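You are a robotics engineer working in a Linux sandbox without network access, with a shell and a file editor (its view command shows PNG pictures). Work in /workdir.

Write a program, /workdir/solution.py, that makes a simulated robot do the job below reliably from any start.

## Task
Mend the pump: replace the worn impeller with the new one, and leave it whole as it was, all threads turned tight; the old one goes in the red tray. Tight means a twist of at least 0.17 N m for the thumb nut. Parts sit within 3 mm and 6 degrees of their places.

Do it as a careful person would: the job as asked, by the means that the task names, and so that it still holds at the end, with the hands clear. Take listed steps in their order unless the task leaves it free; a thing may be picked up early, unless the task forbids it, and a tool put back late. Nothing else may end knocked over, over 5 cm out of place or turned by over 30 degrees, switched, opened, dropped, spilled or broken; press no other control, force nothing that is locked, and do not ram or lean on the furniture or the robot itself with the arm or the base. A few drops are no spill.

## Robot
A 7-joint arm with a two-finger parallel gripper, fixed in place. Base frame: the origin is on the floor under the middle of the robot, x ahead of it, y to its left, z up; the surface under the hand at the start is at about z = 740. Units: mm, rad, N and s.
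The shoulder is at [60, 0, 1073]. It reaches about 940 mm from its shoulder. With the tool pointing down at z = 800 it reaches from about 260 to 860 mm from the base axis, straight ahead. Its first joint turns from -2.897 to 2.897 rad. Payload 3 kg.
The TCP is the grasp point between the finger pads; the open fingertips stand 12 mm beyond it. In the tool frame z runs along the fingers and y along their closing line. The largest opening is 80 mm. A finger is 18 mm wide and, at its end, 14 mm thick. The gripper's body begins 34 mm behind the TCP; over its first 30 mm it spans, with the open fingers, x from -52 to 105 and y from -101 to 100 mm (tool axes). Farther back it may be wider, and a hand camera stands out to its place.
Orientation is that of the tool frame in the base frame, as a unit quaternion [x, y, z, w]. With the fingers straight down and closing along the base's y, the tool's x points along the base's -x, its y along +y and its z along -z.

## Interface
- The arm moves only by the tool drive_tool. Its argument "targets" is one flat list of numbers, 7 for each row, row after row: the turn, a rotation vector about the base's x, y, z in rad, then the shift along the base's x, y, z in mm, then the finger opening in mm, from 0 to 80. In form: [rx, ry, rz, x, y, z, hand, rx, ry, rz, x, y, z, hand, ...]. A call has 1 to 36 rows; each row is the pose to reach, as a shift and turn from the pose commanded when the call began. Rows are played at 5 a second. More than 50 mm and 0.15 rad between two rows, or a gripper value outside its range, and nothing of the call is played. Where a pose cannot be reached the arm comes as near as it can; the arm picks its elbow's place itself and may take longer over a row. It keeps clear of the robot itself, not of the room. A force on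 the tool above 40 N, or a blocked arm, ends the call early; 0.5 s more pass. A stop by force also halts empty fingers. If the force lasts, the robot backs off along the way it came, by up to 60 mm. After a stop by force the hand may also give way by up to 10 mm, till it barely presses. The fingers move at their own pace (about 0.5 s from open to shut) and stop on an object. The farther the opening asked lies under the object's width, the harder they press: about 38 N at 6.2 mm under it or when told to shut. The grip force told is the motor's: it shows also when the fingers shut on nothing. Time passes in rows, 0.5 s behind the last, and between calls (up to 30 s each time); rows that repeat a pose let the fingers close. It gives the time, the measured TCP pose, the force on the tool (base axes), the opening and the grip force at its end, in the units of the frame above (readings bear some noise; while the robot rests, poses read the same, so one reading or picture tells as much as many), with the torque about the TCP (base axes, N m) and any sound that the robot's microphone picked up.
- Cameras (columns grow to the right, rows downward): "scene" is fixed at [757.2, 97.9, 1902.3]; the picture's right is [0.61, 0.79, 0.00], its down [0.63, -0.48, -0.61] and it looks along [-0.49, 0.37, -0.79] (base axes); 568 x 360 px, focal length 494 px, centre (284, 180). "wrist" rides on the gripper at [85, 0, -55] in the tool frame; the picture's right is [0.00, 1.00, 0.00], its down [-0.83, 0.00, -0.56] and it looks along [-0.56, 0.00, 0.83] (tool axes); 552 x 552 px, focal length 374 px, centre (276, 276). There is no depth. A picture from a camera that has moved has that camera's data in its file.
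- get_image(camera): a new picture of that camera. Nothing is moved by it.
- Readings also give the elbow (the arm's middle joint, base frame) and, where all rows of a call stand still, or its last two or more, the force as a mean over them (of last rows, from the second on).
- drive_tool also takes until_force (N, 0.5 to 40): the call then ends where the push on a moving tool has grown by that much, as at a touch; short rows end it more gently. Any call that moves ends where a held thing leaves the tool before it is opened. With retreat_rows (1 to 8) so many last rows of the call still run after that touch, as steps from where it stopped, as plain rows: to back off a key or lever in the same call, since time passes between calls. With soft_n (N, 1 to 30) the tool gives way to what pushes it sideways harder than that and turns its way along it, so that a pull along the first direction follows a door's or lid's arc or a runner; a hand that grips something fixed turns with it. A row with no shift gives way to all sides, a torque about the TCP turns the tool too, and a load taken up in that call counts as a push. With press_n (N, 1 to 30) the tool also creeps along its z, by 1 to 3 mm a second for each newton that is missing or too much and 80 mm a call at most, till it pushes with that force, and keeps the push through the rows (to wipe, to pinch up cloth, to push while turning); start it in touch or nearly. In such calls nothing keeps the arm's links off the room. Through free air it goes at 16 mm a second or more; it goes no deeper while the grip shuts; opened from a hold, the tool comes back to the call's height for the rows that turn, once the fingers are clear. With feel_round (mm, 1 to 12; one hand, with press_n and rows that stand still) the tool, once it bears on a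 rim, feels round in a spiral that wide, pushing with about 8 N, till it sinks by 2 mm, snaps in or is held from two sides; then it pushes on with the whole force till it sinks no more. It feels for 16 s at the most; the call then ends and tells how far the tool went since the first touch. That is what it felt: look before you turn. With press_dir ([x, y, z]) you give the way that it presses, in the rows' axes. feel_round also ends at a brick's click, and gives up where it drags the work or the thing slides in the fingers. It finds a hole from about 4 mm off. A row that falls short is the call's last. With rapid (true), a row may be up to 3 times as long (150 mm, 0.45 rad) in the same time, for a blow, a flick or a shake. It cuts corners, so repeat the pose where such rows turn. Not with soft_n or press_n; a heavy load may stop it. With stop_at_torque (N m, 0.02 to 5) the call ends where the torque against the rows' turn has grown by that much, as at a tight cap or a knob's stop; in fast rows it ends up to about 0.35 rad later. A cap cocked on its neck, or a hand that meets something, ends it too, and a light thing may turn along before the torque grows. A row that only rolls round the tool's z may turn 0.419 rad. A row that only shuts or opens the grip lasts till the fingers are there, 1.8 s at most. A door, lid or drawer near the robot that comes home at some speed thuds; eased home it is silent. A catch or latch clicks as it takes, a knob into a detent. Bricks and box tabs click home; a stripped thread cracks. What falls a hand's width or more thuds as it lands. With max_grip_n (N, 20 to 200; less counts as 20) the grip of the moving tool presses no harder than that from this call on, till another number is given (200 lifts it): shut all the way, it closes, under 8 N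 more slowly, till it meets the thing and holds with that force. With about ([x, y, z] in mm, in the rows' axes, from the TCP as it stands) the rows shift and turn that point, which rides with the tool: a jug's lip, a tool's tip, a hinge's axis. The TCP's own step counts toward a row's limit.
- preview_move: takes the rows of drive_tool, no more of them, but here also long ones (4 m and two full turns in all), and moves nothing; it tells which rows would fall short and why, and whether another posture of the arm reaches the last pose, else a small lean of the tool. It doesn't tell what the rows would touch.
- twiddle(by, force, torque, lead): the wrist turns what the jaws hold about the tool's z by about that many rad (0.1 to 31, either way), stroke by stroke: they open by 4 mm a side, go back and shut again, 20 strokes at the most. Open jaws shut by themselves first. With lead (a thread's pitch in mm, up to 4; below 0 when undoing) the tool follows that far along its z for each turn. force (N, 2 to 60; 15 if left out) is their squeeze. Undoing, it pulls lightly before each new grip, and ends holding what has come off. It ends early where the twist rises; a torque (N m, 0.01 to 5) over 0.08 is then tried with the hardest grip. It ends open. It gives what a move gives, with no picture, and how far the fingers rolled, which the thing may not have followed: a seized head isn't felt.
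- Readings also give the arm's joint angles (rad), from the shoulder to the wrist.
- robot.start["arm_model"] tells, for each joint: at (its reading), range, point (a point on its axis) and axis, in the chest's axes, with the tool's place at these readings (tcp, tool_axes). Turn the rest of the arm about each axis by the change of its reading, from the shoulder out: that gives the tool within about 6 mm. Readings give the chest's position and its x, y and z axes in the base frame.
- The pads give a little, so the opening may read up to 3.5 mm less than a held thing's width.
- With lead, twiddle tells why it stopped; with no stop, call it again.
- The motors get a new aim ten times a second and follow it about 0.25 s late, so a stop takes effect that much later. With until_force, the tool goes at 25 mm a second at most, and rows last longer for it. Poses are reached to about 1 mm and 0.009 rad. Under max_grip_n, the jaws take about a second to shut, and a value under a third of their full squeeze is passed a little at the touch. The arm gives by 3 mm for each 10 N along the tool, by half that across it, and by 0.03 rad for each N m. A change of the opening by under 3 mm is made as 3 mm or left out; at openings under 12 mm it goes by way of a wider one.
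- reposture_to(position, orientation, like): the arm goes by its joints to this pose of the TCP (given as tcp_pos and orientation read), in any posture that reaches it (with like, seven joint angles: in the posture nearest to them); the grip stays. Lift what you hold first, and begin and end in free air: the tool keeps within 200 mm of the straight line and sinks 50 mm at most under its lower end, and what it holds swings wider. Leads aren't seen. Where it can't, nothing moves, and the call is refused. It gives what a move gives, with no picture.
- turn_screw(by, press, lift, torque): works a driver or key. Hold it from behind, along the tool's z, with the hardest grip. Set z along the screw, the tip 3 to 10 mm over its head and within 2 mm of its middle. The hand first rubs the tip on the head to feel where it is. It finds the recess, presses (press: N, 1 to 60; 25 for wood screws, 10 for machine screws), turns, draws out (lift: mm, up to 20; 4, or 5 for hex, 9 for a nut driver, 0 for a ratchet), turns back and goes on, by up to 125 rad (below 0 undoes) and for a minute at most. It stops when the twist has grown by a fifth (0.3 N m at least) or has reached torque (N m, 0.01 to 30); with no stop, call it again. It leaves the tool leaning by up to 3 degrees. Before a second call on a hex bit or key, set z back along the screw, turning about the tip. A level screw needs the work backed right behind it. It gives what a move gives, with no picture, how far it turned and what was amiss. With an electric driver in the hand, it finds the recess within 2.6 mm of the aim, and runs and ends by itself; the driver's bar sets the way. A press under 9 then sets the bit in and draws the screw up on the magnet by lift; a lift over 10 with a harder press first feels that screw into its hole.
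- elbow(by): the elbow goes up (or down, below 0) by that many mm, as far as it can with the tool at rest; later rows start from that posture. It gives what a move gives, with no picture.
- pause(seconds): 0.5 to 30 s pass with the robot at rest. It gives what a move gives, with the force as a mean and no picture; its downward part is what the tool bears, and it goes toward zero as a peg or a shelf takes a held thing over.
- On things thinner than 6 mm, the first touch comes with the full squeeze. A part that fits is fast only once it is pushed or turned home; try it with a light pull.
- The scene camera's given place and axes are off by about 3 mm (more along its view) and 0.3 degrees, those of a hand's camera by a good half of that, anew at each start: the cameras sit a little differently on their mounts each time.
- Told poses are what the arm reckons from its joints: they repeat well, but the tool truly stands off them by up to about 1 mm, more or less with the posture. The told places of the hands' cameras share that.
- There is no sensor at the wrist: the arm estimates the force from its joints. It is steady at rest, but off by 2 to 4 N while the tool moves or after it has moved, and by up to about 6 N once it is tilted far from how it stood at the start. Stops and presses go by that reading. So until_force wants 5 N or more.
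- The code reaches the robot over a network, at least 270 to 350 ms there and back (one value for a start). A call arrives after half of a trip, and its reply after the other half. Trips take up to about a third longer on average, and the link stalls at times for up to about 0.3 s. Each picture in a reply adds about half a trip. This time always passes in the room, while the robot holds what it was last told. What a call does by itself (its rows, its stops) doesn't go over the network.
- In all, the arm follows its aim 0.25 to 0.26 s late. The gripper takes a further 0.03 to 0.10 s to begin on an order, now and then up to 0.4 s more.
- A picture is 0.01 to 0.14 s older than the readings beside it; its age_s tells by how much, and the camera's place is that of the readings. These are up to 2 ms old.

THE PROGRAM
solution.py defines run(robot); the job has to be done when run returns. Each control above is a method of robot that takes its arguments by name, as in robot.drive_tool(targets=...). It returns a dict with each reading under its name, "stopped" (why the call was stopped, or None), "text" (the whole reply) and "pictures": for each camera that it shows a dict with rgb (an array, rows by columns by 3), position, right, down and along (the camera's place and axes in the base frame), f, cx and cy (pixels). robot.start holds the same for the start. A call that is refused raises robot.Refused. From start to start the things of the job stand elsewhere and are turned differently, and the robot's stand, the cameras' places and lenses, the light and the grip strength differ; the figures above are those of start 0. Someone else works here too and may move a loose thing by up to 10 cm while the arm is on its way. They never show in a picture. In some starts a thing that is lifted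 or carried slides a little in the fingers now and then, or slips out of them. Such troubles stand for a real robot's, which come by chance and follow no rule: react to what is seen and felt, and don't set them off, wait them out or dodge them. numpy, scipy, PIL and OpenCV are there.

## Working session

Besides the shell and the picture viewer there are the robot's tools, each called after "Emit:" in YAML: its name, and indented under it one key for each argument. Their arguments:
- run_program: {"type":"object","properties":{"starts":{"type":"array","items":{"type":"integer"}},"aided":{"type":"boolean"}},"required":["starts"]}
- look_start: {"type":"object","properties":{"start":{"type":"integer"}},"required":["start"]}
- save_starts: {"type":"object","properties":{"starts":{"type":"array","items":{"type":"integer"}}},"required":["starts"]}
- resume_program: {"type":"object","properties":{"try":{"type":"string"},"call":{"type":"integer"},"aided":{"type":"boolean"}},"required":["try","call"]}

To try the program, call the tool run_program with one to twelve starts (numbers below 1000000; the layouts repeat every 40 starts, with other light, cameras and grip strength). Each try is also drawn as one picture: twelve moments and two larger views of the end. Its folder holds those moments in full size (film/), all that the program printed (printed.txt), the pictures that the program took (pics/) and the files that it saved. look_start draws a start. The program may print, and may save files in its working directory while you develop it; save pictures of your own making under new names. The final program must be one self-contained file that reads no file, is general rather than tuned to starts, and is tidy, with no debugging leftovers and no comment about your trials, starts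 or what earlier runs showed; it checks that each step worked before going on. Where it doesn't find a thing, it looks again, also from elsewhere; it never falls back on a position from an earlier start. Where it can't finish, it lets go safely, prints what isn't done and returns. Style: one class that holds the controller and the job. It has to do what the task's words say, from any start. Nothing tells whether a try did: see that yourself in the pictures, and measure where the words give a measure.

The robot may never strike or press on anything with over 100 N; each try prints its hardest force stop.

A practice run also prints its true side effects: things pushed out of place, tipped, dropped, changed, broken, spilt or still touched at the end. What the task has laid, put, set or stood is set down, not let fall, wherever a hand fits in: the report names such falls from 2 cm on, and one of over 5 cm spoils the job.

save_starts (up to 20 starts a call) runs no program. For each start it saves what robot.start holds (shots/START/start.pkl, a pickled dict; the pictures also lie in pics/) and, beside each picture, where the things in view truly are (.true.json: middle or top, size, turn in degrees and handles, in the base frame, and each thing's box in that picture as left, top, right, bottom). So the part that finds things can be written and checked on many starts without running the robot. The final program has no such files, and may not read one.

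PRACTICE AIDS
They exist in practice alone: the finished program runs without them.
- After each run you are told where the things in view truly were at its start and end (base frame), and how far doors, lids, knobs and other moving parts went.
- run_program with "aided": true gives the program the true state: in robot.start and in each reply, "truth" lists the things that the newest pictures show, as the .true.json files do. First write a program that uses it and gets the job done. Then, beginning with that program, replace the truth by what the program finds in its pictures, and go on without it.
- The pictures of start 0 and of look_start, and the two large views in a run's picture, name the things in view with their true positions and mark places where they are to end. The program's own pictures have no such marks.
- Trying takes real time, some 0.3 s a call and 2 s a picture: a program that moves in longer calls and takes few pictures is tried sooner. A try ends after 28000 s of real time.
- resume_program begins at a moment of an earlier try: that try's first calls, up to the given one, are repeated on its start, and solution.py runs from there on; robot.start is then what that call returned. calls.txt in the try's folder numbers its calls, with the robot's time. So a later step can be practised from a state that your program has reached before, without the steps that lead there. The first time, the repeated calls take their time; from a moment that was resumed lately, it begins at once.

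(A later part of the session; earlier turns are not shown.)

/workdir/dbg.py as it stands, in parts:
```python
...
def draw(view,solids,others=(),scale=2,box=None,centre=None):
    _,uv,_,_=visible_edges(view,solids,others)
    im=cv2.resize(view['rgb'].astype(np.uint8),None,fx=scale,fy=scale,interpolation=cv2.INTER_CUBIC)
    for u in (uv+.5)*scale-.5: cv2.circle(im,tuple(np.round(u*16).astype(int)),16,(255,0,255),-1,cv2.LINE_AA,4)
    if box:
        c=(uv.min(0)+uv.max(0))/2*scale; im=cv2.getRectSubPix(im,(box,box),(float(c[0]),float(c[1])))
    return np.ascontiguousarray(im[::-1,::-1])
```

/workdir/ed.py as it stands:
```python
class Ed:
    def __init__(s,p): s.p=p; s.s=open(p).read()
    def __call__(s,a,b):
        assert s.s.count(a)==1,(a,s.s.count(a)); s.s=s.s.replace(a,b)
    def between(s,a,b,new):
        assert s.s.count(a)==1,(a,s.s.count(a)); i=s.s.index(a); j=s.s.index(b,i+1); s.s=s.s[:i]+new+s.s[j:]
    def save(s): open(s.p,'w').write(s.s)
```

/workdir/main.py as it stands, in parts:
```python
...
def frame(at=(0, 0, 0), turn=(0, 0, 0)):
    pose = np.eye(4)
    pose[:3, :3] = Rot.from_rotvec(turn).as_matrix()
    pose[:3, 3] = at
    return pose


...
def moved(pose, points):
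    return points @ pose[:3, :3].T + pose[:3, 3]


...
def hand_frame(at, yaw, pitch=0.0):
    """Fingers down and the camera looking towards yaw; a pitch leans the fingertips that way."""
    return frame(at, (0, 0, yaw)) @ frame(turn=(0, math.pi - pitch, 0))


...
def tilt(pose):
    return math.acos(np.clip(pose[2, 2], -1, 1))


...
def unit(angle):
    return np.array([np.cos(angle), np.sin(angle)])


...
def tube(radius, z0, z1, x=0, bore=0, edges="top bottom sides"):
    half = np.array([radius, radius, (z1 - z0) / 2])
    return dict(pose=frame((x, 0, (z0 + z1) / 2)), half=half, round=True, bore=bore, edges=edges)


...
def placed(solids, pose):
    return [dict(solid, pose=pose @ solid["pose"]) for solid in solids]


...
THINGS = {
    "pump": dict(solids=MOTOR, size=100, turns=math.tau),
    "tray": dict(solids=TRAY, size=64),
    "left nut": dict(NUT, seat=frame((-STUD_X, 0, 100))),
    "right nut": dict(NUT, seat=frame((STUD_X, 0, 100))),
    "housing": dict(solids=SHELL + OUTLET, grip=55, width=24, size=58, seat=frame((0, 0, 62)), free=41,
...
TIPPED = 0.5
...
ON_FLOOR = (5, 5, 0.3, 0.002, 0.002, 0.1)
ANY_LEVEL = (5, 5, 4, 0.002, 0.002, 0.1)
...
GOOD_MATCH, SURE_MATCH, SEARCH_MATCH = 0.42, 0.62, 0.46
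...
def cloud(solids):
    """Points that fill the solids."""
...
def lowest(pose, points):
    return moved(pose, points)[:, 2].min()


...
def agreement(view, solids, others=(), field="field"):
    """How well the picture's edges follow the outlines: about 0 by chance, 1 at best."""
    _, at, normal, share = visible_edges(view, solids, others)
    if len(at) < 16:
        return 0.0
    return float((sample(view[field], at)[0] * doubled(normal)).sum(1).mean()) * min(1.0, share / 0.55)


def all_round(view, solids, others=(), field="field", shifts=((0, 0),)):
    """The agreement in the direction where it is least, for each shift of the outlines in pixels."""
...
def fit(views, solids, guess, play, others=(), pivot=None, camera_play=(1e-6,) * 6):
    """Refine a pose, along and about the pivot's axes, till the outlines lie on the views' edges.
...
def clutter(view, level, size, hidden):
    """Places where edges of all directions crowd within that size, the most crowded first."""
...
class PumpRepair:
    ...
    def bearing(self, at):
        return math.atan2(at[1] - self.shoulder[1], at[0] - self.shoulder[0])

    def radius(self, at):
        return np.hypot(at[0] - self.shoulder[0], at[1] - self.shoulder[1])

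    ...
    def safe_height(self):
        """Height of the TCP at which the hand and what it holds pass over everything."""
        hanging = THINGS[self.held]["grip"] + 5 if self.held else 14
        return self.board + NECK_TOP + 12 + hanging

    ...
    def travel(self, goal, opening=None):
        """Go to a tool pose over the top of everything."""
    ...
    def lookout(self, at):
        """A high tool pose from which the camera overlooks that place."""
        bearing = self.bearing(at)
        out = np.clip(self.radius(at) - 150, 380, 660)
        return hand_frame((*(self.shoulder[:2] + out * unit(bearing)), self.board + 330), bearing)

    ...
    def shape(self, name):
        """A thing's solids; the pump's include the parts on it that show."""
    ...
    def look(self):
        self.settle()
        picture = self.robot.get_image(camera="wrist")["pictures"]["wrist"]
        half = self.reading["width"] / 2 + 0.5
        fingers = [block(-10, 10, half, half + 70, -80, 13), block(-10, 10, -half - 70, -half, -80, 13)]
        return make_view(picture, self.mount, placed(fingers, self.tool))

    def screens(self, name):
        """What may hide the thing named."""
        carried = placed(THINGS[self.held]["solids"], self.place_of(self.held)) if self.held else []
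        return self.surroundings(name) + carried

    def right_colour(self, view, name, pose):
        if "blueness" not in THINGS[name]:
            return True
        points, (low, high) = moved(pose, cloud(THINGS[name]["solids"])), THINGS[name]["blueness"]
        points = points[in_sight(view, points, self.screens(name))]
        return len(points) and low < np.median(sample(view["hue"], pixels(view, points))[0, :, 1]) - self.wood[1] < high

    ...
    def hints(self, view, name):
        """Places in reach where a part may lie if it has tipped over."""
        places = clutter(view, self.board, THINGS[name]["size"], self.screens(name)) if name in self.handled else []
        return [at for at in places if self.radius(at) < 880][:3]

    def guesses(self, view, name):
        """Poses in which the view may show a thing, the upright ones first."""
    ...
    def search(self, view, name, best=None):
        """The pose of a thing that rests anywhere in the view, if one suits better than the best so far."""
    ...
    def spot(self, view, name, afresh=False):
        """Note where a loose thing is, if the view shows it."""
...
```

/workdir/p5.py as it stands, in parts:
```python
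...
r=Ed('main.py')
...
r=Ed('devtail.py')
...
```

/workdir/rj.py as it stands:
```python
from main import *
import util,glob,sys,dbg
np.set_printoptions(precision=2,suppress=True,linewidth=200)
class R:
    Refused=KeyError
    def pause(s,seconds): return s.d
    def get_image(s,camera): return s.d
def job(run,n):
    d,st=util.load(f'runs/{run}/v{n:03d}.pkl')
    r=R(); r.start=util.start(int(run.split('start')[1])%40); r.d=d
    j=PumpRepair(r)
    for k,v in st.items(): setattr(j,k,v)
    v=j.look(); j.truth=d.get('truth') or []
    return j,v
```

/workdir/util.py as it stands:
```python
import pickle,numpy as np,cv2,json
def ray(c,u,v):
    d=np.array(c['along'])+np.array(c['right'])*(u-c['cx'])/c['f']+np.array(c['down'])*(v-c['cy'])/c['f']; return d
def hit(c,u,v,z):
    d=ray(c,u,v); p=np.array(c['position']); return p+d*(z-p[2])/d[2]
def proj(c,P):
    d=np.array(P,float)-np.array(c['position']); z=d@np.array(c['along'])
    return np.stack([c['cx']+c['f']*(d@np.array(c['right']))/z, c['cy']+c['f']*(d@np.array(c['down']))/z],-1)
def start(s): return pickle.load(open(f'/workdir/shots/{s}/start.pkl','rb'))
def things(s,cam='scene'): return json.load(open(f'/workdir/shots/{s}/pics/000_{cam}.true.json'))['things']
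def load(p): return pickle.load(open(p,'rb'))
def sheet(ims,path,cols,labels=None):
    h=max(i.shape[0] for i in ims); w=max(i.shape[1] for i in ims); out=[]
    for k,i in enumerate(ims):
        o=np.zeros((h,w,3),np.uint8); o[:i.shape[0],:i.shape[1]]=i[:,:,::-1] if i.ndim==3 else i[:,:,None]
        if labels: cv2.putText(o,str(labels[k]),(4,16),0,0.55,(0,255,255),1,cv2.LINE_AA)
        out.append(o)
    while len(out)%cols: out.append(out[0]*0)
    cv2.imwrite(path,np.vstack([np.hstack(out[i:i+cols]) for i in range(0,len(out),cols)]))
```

```bash
cd /workdir; for r in 042_start219 043_start221; do echo == $r; cut -c1-210 runs/$r/log.txt | grep -E "KNOCK|STEP|TURN_UP|pitch|RECOVER|blocked|SHORT|search|SOUND" | head -60; done
```

```text
== 042_start219
 313.7 KNOCK worn impeller
 346.1 STEP discard_worn
 354.0    search worn impeller None
 362.6    search worn impeller None
 372.0    search worn impeller [0.51] [673.28 276.37 764.94] tilt 113 err [ 5.28 -8.63 30.94] 89.8 110
 395.9 TURN_UP worn impeller [ 0.98 -0.    0.2 ] [-21.55   0.     3.56]
 414.2 RECOVER worn impeller
 417.3 TURN_UP worn impeller [ 0.98 -0.    0.2 ] [-21.55   0.     3.56]
 426.8    hand pitch 60
 434.6    search worn impeller [0.5] [719.93 316.03 749.85] tilt 0 err [-1.07  1.03  0.85] 175.0 0
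 479.2 KNOCK new impeller
 506.6 RECOVER new impeller
 513.2 STEP put_on new impeller
 515.6    search new impeller [0.61] [744.71 276.21 748.79] tilt 0 err [ 0.71  1.21 -0.21] 88.5 0
 550.9 KNOCK housing
 561.5    search housing [0.58] [ 778.98 -143.71  750.08] tilt 0 err [-0.87  0.17  1.08] -0.2 0
 595.2 STEP put_on housing
 604.0    search housing None
 622.8    search housing None
 637.1    search housing None
 661.8    search housing None
 676.4    search housing None
 691.0    search housing None
 715.9    search housing None
 733.1    search housing None
 759.6    search housing None
 774.7    search housing None
 803.0    search housing None
 823.8    search housing None
 844.2    search housing None
 868.8    search housing None
 886.3    search housing None
 900.5    search housing None
 922.6    search housing None
 942.6    search housing None
 968.0    search housing None
 983.8    search housing None
1007.6    search housing None
1022.0    search housing None
1036.1    search housing None
1065.4    search housing None
1079.2    search housing None
1100.3    search housing None
1131.7    search housing None
1156.0    search housing None
1184.5    search housing None
1200.3    search housing None
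1224.5    search housing None
1238.2    search housing None
1252.2    search housing None
1279.6    search housing None
1301.6    search housing None
1324.9    search housing None
1354.4    search housing None
1374.3    search housing None
1395.5    search housing None
1410.8    search housing None
1435.4    search housing None
1449.2    search housing None
1470.9    search housing None
== 043_start221
 329.5 KNOCK worn impeller
 361.6 STEP discard_worn
 369.6    search worn impeller None
 376.5    search worn impeller None
 385.1    search worn impeller [0.51] [-136.85  561.41  764.96] tilt 112 err [ 8.15  4.41 30.96] 90.2 110
 408.1 TURN_UP worn impeller [ 0.98 -0.    0.19] [-21.59   0.     3.79]
 430.9    hand pitch 60
 438.8    search worn impeller [0.58] [-131.33  545.18  749.37] tilt 0 err [-0.33 -0.82  0.37] 99.0 0
 448.2    search worn impeller [0.53] [-131.7   545.35  749.32] tilt 0 err [-0.7  -0.65  0.32] 99.0 0
 479.7 KNOCK new impeller
 515.3 STEP put_on new impeller
 524.9    search new impeller None
 532.4    search new impeller None
 540.9    search new impeller [0.49] [-150.61  570.16  765.48] tilt 112 err [ 2.39 10.16 31.48] -88.1 110
 553.6    search new impeller [0.4] [-149.83  570.75  765.5 ] tilt 109 err [ 3.17 10.75 31.5 ] -91.4 110
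 565.8 TURN_UP new impeller [ 1.   -0.   -0.08] [-21.93   0.     9.8 ]
 585.7    hand pitch 60
 593.5    search new impeller [0.65] [-133.24  569.04  748.82] tilt 0 err [-0.24  0.04 -0.18] 2.2 0
 631.0 KNOCK housing
 655.6 RECOVER housing
 658.4 STEP put_on housing
 665.0    search housing None
 683.3    search housing None
 694.7    search housing None
 714.2    search housing None
 729.2    search housing None
 741.0    search housing None
 758.0    search housing None
 771.0    search housing None
 782.6    search housing None
 801.0    search housing None
 814.2    search housing None
 829.2    search housing None
 841.6    search housing None
 859.8    search housing None
 874.6    search housing None
 886.5    search housing None
 904.4    search housing None
 918.1    search housing None
 938.2    search housing None
 950.6    search housing None
 968.8    search housing None
 983.8    search housing None
 996.1    search housing None
1014.4    search housing None
1031.6    search housing None
1048.2    search housing None
1063.8    search housing None
1081.1    search housing None
1097.2    search housing None
1110.4    search housing None
1131.7    search housing None
1148.1    search housing None
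1160.3    search housing None
1176.5    search housing None
1187.8    search housing None
1204.2    search housing None
1217.1    search housing None
1235.9    search housing None
1250.0    search housing None
```

```bash
cd /workdir; grep -B6 -m1 "blocked" runs/042_start219/log.txt | cut -c1-200; grep "blocked" runs/042_start219/log.txt | cut -c1-170 | sed -n '2,8p'; python - <<'E'
import util,glob,numpy as np,cv2
for run,t0 in (('042_start219',595),('043_start221',658)):
    ims=[];lab=[]
    for f in sorted(glob.glob(f'runs/{run}/v*.pkl')):
        d,st=util.load(f)
        if d['time_s']>t0:
            T=[t for t in d.get('truth') or [] if t['name']=='pump housing']
            if len(ims)<1: print(T)
            ims.append(cv2.resize(np.asarray(d['pictures']['wrist']['rgb'])[::-1,::-1],(300,300),interpolation=cv2.INTER_AREA)); lab.append(f[-7:-4]+(' H' if T else ''))
            if len(ims)==10: break
    util.sheet(ims,f'tmp/{run}.png',5,lab)
cv2.imwrite('tmp/a.png',np.vstack([cv2.imread('tmp/042_start219.png'),cv2.imread('tmp/043_start221.png')]))
E
```

```text
1614.6 LOOK 76 [696.6, -5.6, 903.6] w 75.0
1614.6    search housing None
1640.5 LOOK 77 [697.2, -4.4, 903.5] w 75.0
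1640.5    search housing None
1664.8 LOOK 78 [325.8, 529.3, 1078.8] w 75.0
1664.8    search housing None
1684.0    drive {} [318.6, 527.4, 951.2] aim [315.97 526.37 903.5 ] F [0.8, 1.9, 0.5] Tz 0.0 w 75.0 0.1 q7 -0.588 stopped in row 4: the arm was blocked; the command 
2866.4    drive {} [321.9, 527.7, 954.0] aim [317.12 528.25 903.5 ] F [0.5, 1.8, 0.8] Tz 0.03 w 75.0 0.0 q7 -0.543 stopped in row 4: the arm was blocked (forearm on  
3950.2    drive {} [317.8, 528.9, 959.2] aim [314.89 527.37 903.5 ] F [0.6, 2.5, 1.7] Tz 0.08 w 75.0 0.1 q7 -0.559 stopped in row 4: the arm was blocked; the command 
5021.0    drive {} [315.7, 528.0, 953.6] aim [312.73 527.18 903.5 ] F [-2.2, 1.6, 1.0] Tz 0.19 w 75.0 0.0 q7 -0.578 stopped in row 4: the arm was blocked; the command 
6110.1    drive {} [319.4, 523.9, 906.0] aim [316.55 527.19 903.5 ] F [-1.2, 1.6, 3.7] Tz 0.37 w 75.0 0.0 q7 -0.691 stopped in row 4: the arm was blocked (forearm on  
6113.8    drive {} [320.2, 523.2, 906.4] aim [319.6 523.9 953.5] F [-1.6, 1.4, 1.4] Tz 0.25 w 75.0 0.1 q7 -0.689 stopped in row 2: the arm was blocked (forearm on  
6117.4    drive {} [320.9, 522.6, 907.3] aim [320.1 523.3 953.5] F [0.5, 1.6, 1.1] Tz 0.28 w 75.0 0.0 q7 -0.686 stopped in row 2: the arm was blocked (forearm on  
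6121.1    drive {} [321.1, 522.2, 908.1] aim [320.7 522.6 953.5] F [-1.6, 1.7, 1.1] Tz 0.38 w 75.0 0.0 q7 -0.686 stopped in row 2: the arm was blocked; the command 
[{'name': 'pump housing', 'centre': [800.0, 366.0, 771.0], 'size': [112.0, 80.0, 56.0], 'yaw': 155.0, 'tilt': 12, 'foot_top_z': [731.0, 810.0]}]
[{'name': 'pump housing', 'centre': [-268.0, 811.0, 761.0], 'size': [112.0, 80.0, 56.0], 'yaw': 65.0, 'tilt': 136, 'foot_top_z': [698.0, 824.0]}]
```

View /workdir/tmp/a.png

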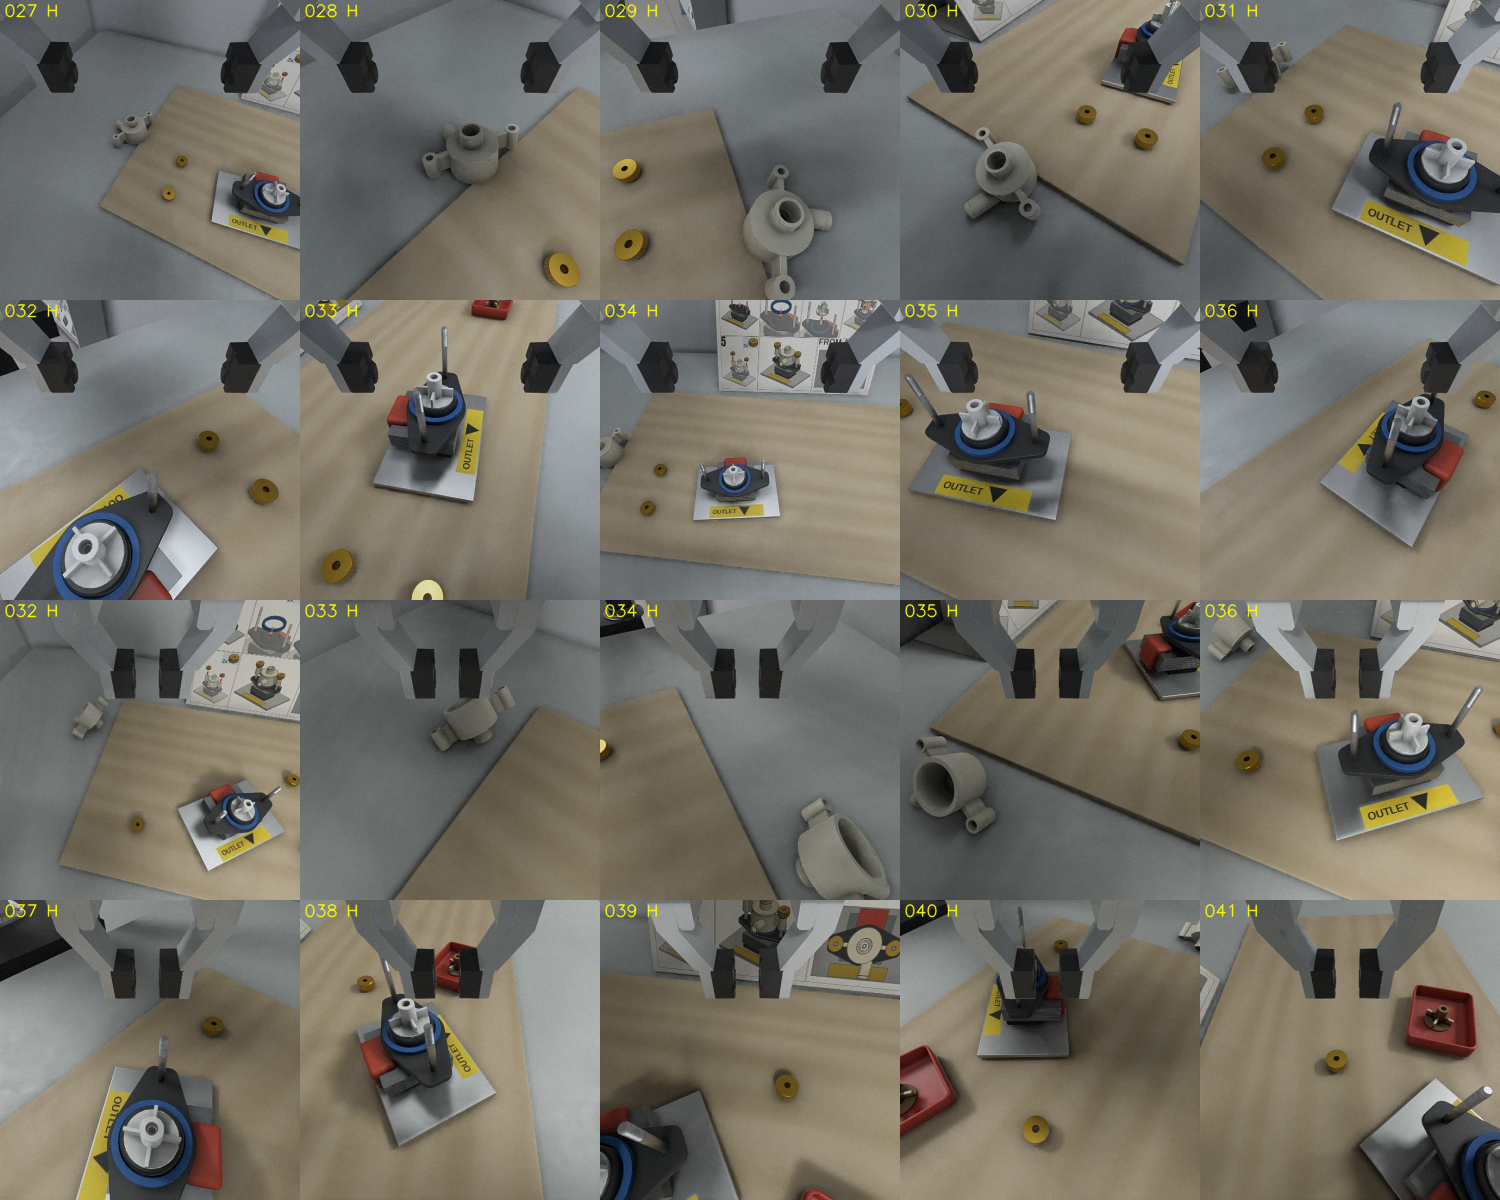

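View /workdir/runs/042_start219/film.png

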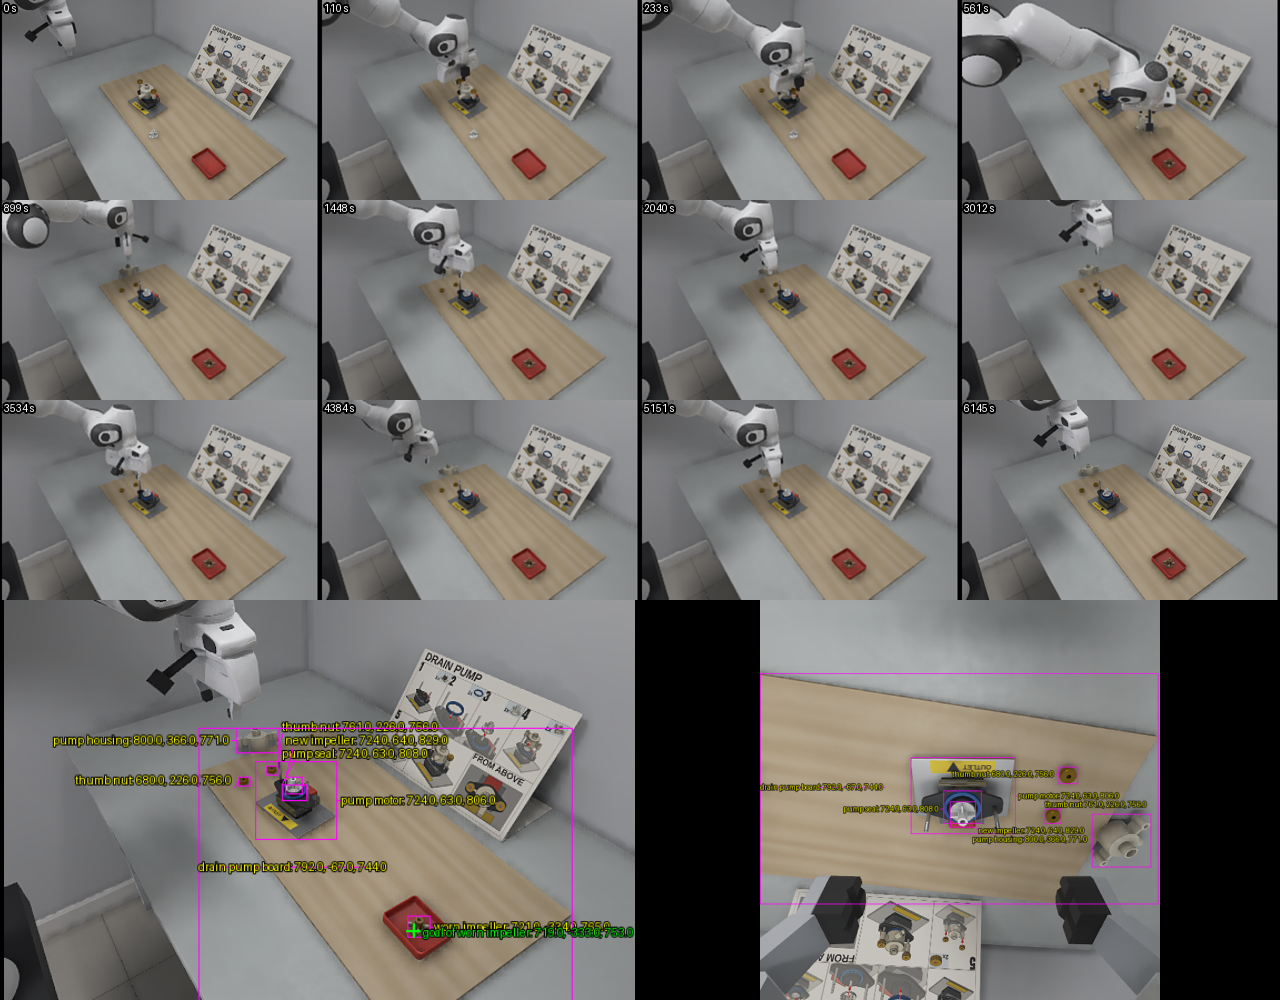

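```bash
cd /workdir && cat > t5.py <<'E'
from rj import *
import time
for run,ns in (('042_start219',(27,28,29,30)),('043_start221',(32,33,34,35))):
  for n in ns:
    j,v=job(run,n); name='housing'; T=[t for t in j.truth if t['name']=='pump housing'][0]; c=np.array(T['centre'])
    t=time.time(); G=list(j.guesses(v,name)); t=time.time()-t; out=[]
    for g in G:
        if np.linalg.norm(g[:2,3]-c[:2])<60:
            for play in (ANY_LEVEL,(5,5,4,.1,.1,.1)):
                p,s,_=fit([v],j.shape(name),g,play,j.screens(name))
                out.append((round(s,2),round(all_round(v,placed(j.shape(name),p),j.screens(name))[0],2),round(math.degrees(tilt(p))),bool(j.right_colour(v,name,p))))
    print(run,n,'t %.1f'%t,[(h[:2].round(),) for h in j.hints(v,name)],sorted(out)[::-1][:3])
E
python t5.py
```

```text
042_start219 27 t 11.1 [(array([777., 360.]),), (array([689., 132.]),)] [(0.58, np.float64(0.49), 11, True), (0.31, np.float64(0.2), 0, True), (0.2, np.float64(0.16), 130, True)]
042_start219 28 t 5.9 [(array([778., 357.]),)] [(0.63, np.float64(0.55), 12, True), (0.31, np.float64(0.27), 0, True), (0.28, np.float64(0.26), 171, True)]
042_start219 29 t 10.5 [(array([786., 364.]),), (array([442., 398.]),)] [(0.77, np.float64(0.7), 11, True), (0.41, np.float64(0.35), 0, True), (0.32, np.float64(0.26), 170, True)]
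042_start219 30 t 5.9 [(array([789., 367.]),)] [(0.39, np.float64(0.3), 5, True), (0.33, np.float64(0.3), 172, True), (0.25, np.float64(0.22), 180, True)]
043_start221 32 t 14.8 [(array([-245.,  758.]),), (array([ 35., 590.]),), (array([161., 728.]),)] []
043_start221 33 t 6.0 [(array([-257.,  754.]),)] [(0.15, np.float64(0.08), 145, True), (0.14, np.float64(0.08), 144, True), (0.14, np.float64(0.08), 6, True)]
043_start221 34 t 10.4 [(array([-262.,  770.]),), (array([-148.,  642.]),)] [(0.28, np.float64(0.13), 135, True), (0.2, np.float64(0.07), 138, True), (0.18, np.float64(0.06), 180, True)]
043_start221 35 t 10.5 [(array([-271.,  776.]),), (array([-147.,  628.]),)] [(0.26, np.float64(0.22), 135, True), (0.21, np.float64(0.18), 140, True), (0.18, np.float64(0.12), 136, True)]
```

```bash
cd /workdir && cat > t6.py <<'E'
from rj import *
rng=np.random.default_rng(0); ims=[]
run='043_start221'; name='housing'
js=[job(run,n) for n in (33,34,35)]; j=js[0][0]; views=[v for _,v in js]; S=j.shape(name); pts=cloud(S)
c=np.array([-268,811,761.]); res=[]
for side in np.arange(0,360,15):
    for yaw in np.arange(0,360,10):
        R=frame(turn=(0,0,math.radians(yaw)))@frame(turn=(0,math.radians(136),0))@frame(turn=(0,0,-math.radians(side)))
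        p=frame(c-moved(R,np.array([0,-12,28.])))@R
        res.append((sum(agreement(v,placed(S,p),field='wide') for v in views),side,yaw,p))
res.sort(key=lambda r:-r[0]); out=[]
for s,side,yaw,p in res[:10]:
    for k in range(2): p,sc,_=fit(views,S,p,(5,5,4,.1,.1,.1))
    out.append((sum(agreement(v,placed(S,p)) for v in views),p))
p=max(out,key=lambda o:o[0])[1]; d=-p[2,:3]
print([round(agreement(v,placed(S,p)),2) for v in views],[all_round(v,placed(S,p)) for v in views],math.degrees(tilt(p)),'side',math.degrees(math.atan2(d[1],d[0])),lowest(p,pts),j.radius(p[:2,3]))
util.sheet([dbg.draw(v,placed(S,p),scale=2,box=420) for v in views],'tmp/a.png',3)
E
python t6.py
```

```text
[0.64, 0.51, 0.52] [array([0.48]), array([0.37]), array([0.43])] 136.00853157628046 side -119.40489489571877 739.4385633614548 874.0075494208746
```

View /workdir/tmp/a.png

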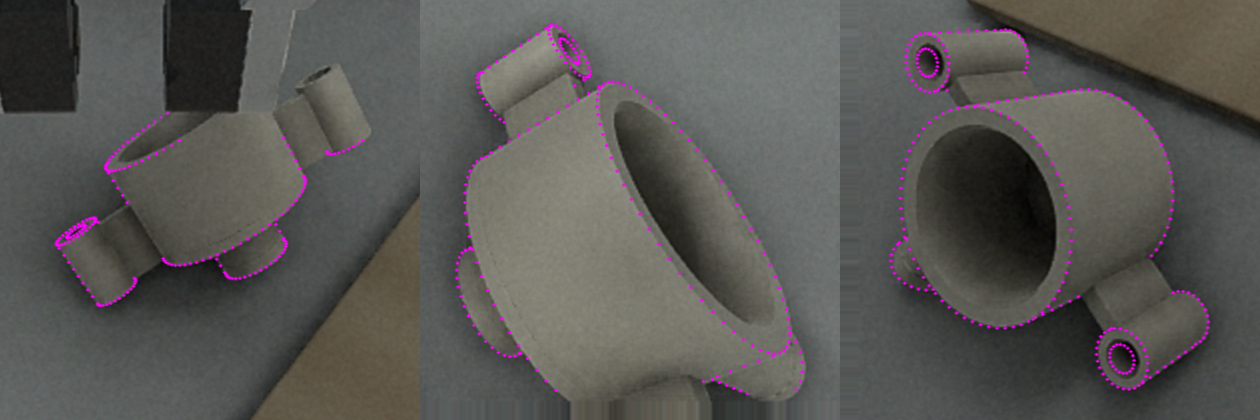

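```bash
cd /workdir && python - <<'E'
from ed import Ed
r=Ed('main.py')
r('''SHELL = [tube(28, 0, 38), tube(12, 38, 56, bore=9, edges="top sides"),
''','''SHELL = [tube(28, 0, 38), tube(23.5, 0, 1, edges="bottom"), tube(12, 38, 56, bore=9, edges="top sides"),
''')
r('''        thing, solids, screens, least = THINGS[name], self.shape(name), self.screens(name), GOOD_MATCH
        if abs(guess[2, 2]) < math.cos(TIPPED):
            play, least = (*play[:3], 0.1, 0.1, 0.1), GOOD_MATCH - 0.1
        pose, score, _ = fit(views, solids, guess, play, screens)
''','''        thing, solids, screens, least = THINGS[name], self.shape(name), self.screens(name), GOOD_MATCH
        askew = (*play[:3], 0.1, 0.1, 0.1)
        if abs(guess[2, 2]) < math.cos(TIPPED):
            play, least = askew, GOOD_MATCH - 0.1
        pose, score, _ = fit(views, solids, guess, play, screens)
        if name in self.doubtful and play in (ON_FLOOR, ANY_LEVEL) and score < SURE_MATCH:
            propped = fit(views, solids, guess, askew, screens)[:2]
            pose, score = propped if propped[1] > score + 0.1 else (pose, score)
''')
r('''    def hints(self, view, name):
        """Places in reach where a part may lie if it has tipped over."""
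        places = clutter(view, self.board, THINGS[name]["size"], self.screens(name)) if name in self.handled else []
        return [at for at in places if self.radius(at) < 880][:3]
''','''    def near_board(self, at):
        """Whether a place is on the board or close to it. Farther off, walls may be in the arm's way."""
        if self.room is None:
            return -1.2 < self.bearing(at) < 2.0
        points, room = self.room
        return np.linalg.norm(points[room > 0] - at[:2], axis=1).min() < 100

    def hints(self, view, name):
        """Places in reach where a part may lie if it has tipped over."""
        places = clutter(view, self.board, THINGS[name]["size"], self.screens(name)) if name in self.handled else []
        return [at for at in places if self.radius(at) < 880 and self.near_board(at)][:3]
''')
r.between('''        bearing, radius = self.bearing(around), self.radius(around)
''','''        raise RuntimeError(f"the {name} is nowhere to be seen")''','''        bearing, radius, inspected = self.bearing(around), self.radius(around), []
        for turn, out in ((0, 0), (-0.35, 0), (0.35, 0), (0, -170), (0, 130), (-0.7, 0), (0.7, 0), (-1.1, 0), (1.1, 0)):
            place = self.shoulder[:2] + (radius + out) * unit(bearing + turn)
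            if not self.near_board(place):
                continue
            self.travel(self.lookout(place))
            view = self.look()
            if self.spot(view, name, afresh=True):
                return
            for at in self.hints(view, name):
                if all(math.dist(at, other) > 40 for other in inspected):
                    inspected.append(at)
                    if self.inspect(name, at):
                        return
''')
r('''    def hunt(self, name, around):
''','''    def inspect(self, name, at):
        """Whether a closer look, from up to three sides, shows the thing at a place."""
        over = self.shoulder[:2] + np.clip(self.radius(at), 380, 770) * unit(self.bearing(at))
        for roll in (0.3, 2.3, -1.5):
            self.travel(hand_frame((*over, self.safe_height() + 10), self.bearing(at) + roll))
            if self.spot(self.look(), name, afresh=True):
                return True
        return False

    def hunt(self, name, around):
''')
r('''        return [(hand_frame(at, liked + turn, pitch), abs(turn) + 8 * abs(pitch))
                for turn in np.arange(-20, 21) * math.pi / 20 for pitch in (0, 0.1, 0.2, 0.3, 0.42, -0.25)]
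''','''        options = [(hand_frame(at, liked + turn, pitch), abs(turn) + 8 * abs(pitch))
                   for turn in np.arange(-20, 21) * math.pi / 20 for pitch in (0, 0.1, 0.2, 0.3, 0.42, -0.25)]
        return [(tool, cost + 30 * max(0, abs(tool[:3, 1] @ pose[:3, 2]) - 0.03)) for tool, cost in options]
''')
r.save()
E
cat > t7.py <<'E'
from rj import *
ims=[]
for r in sorted(glob.glob('runs/038_*')+glob.glob('runs/025_*')):
    d,st=util.load(r+'/v020.pkl'); P,R=st['room']; im=np.dstack([np.clip(R.reshape(100,100)*3+60*(R.reshape(100,100)>0),0,255)]*3).astype(np.uint8)
    for n,p in st['loose'].items():
        k=np.linalg.norm(P-p[:2,3],axis=1).argmin(); cv2.circle(im,(int(k%100),int(k//100)),2,(255,0,0),-1)
    ims.append(cv2.resize(im[::-1],None,fx=2,fy=2,interpolation=0))
util.sheet(ims,'tmp/a.png',8)
for run,ns in (('042_start219',(27,28,29,30)),('043_start221',(32,33,34,35))):
  for n in ns:
    j,v=job(run,n); p=j.search(v,'housing'); print(run,n,None if p is None else (p[:3,3],math.degrees(tilt(p))))
E
python t7.py
```

```text
042_start219 27 (array([794.86, 351.11, 746.35]), 10.592392053239964)
042_start219 28 (array([794.3 , 350.43, 746.67]), 11.639499004492139)
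042_start219 29 (array([794.78, 350.43, 746.13]), 11.387557743101848)
042_start219 30 None
043_start221 32 None
043_start221 33 None
043_start221 34 None
043_start221 35 None
```

View /workdir/tmp/a.png

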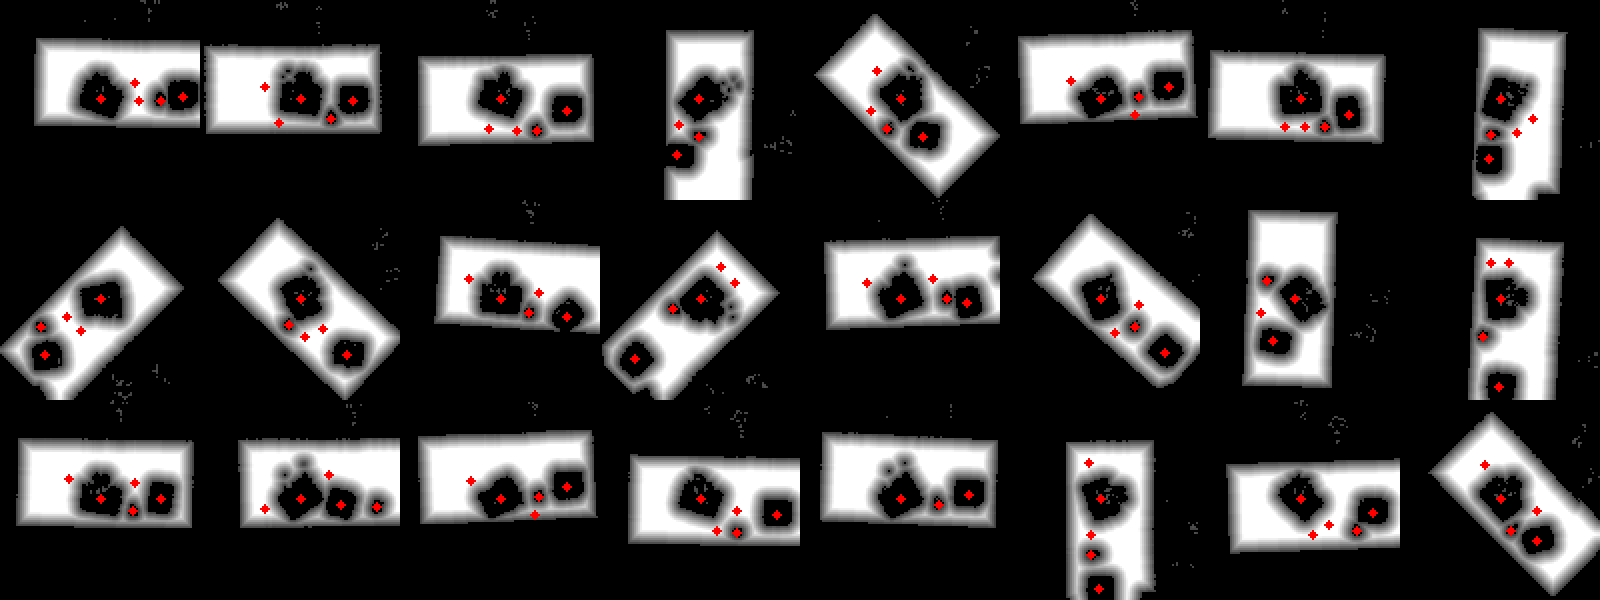

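```bash
cd /workdir && python - <<'E'
from ed import Ed
r=Ed('main.py')
r('''        return np.linalg.norm(points[room > 0] - at[:2], axis=1).min() < 100
''','''        return cv2.pointPolygonTest(cv2.convexHull(points[room > 15].astype(np.float32)), at[:2].tolist(), True) > -110
''')
r.save()
E
python - <<'E'
from rj import *
j,v=job('042_start219',27)
for p in ((724,63),(800,366),(318,527),(442,398),(719,-333),(1027,-20)): print(p,j.near_board(np.array(p,float)))
print(j.hints(v,'housing'))
E
cat main.py devtail.py > solution.py && cp main.py main_044.py && python -c "import solution"
```

```text
(724, 63) True
(800, 366) True
(318, 527) False
(442, 398) False
(719, -333) True
(1027, -20) True
[array([777.2 , 359.74, 778.5 ]), array([689.2 , 131.74, 778.5 ])]
```

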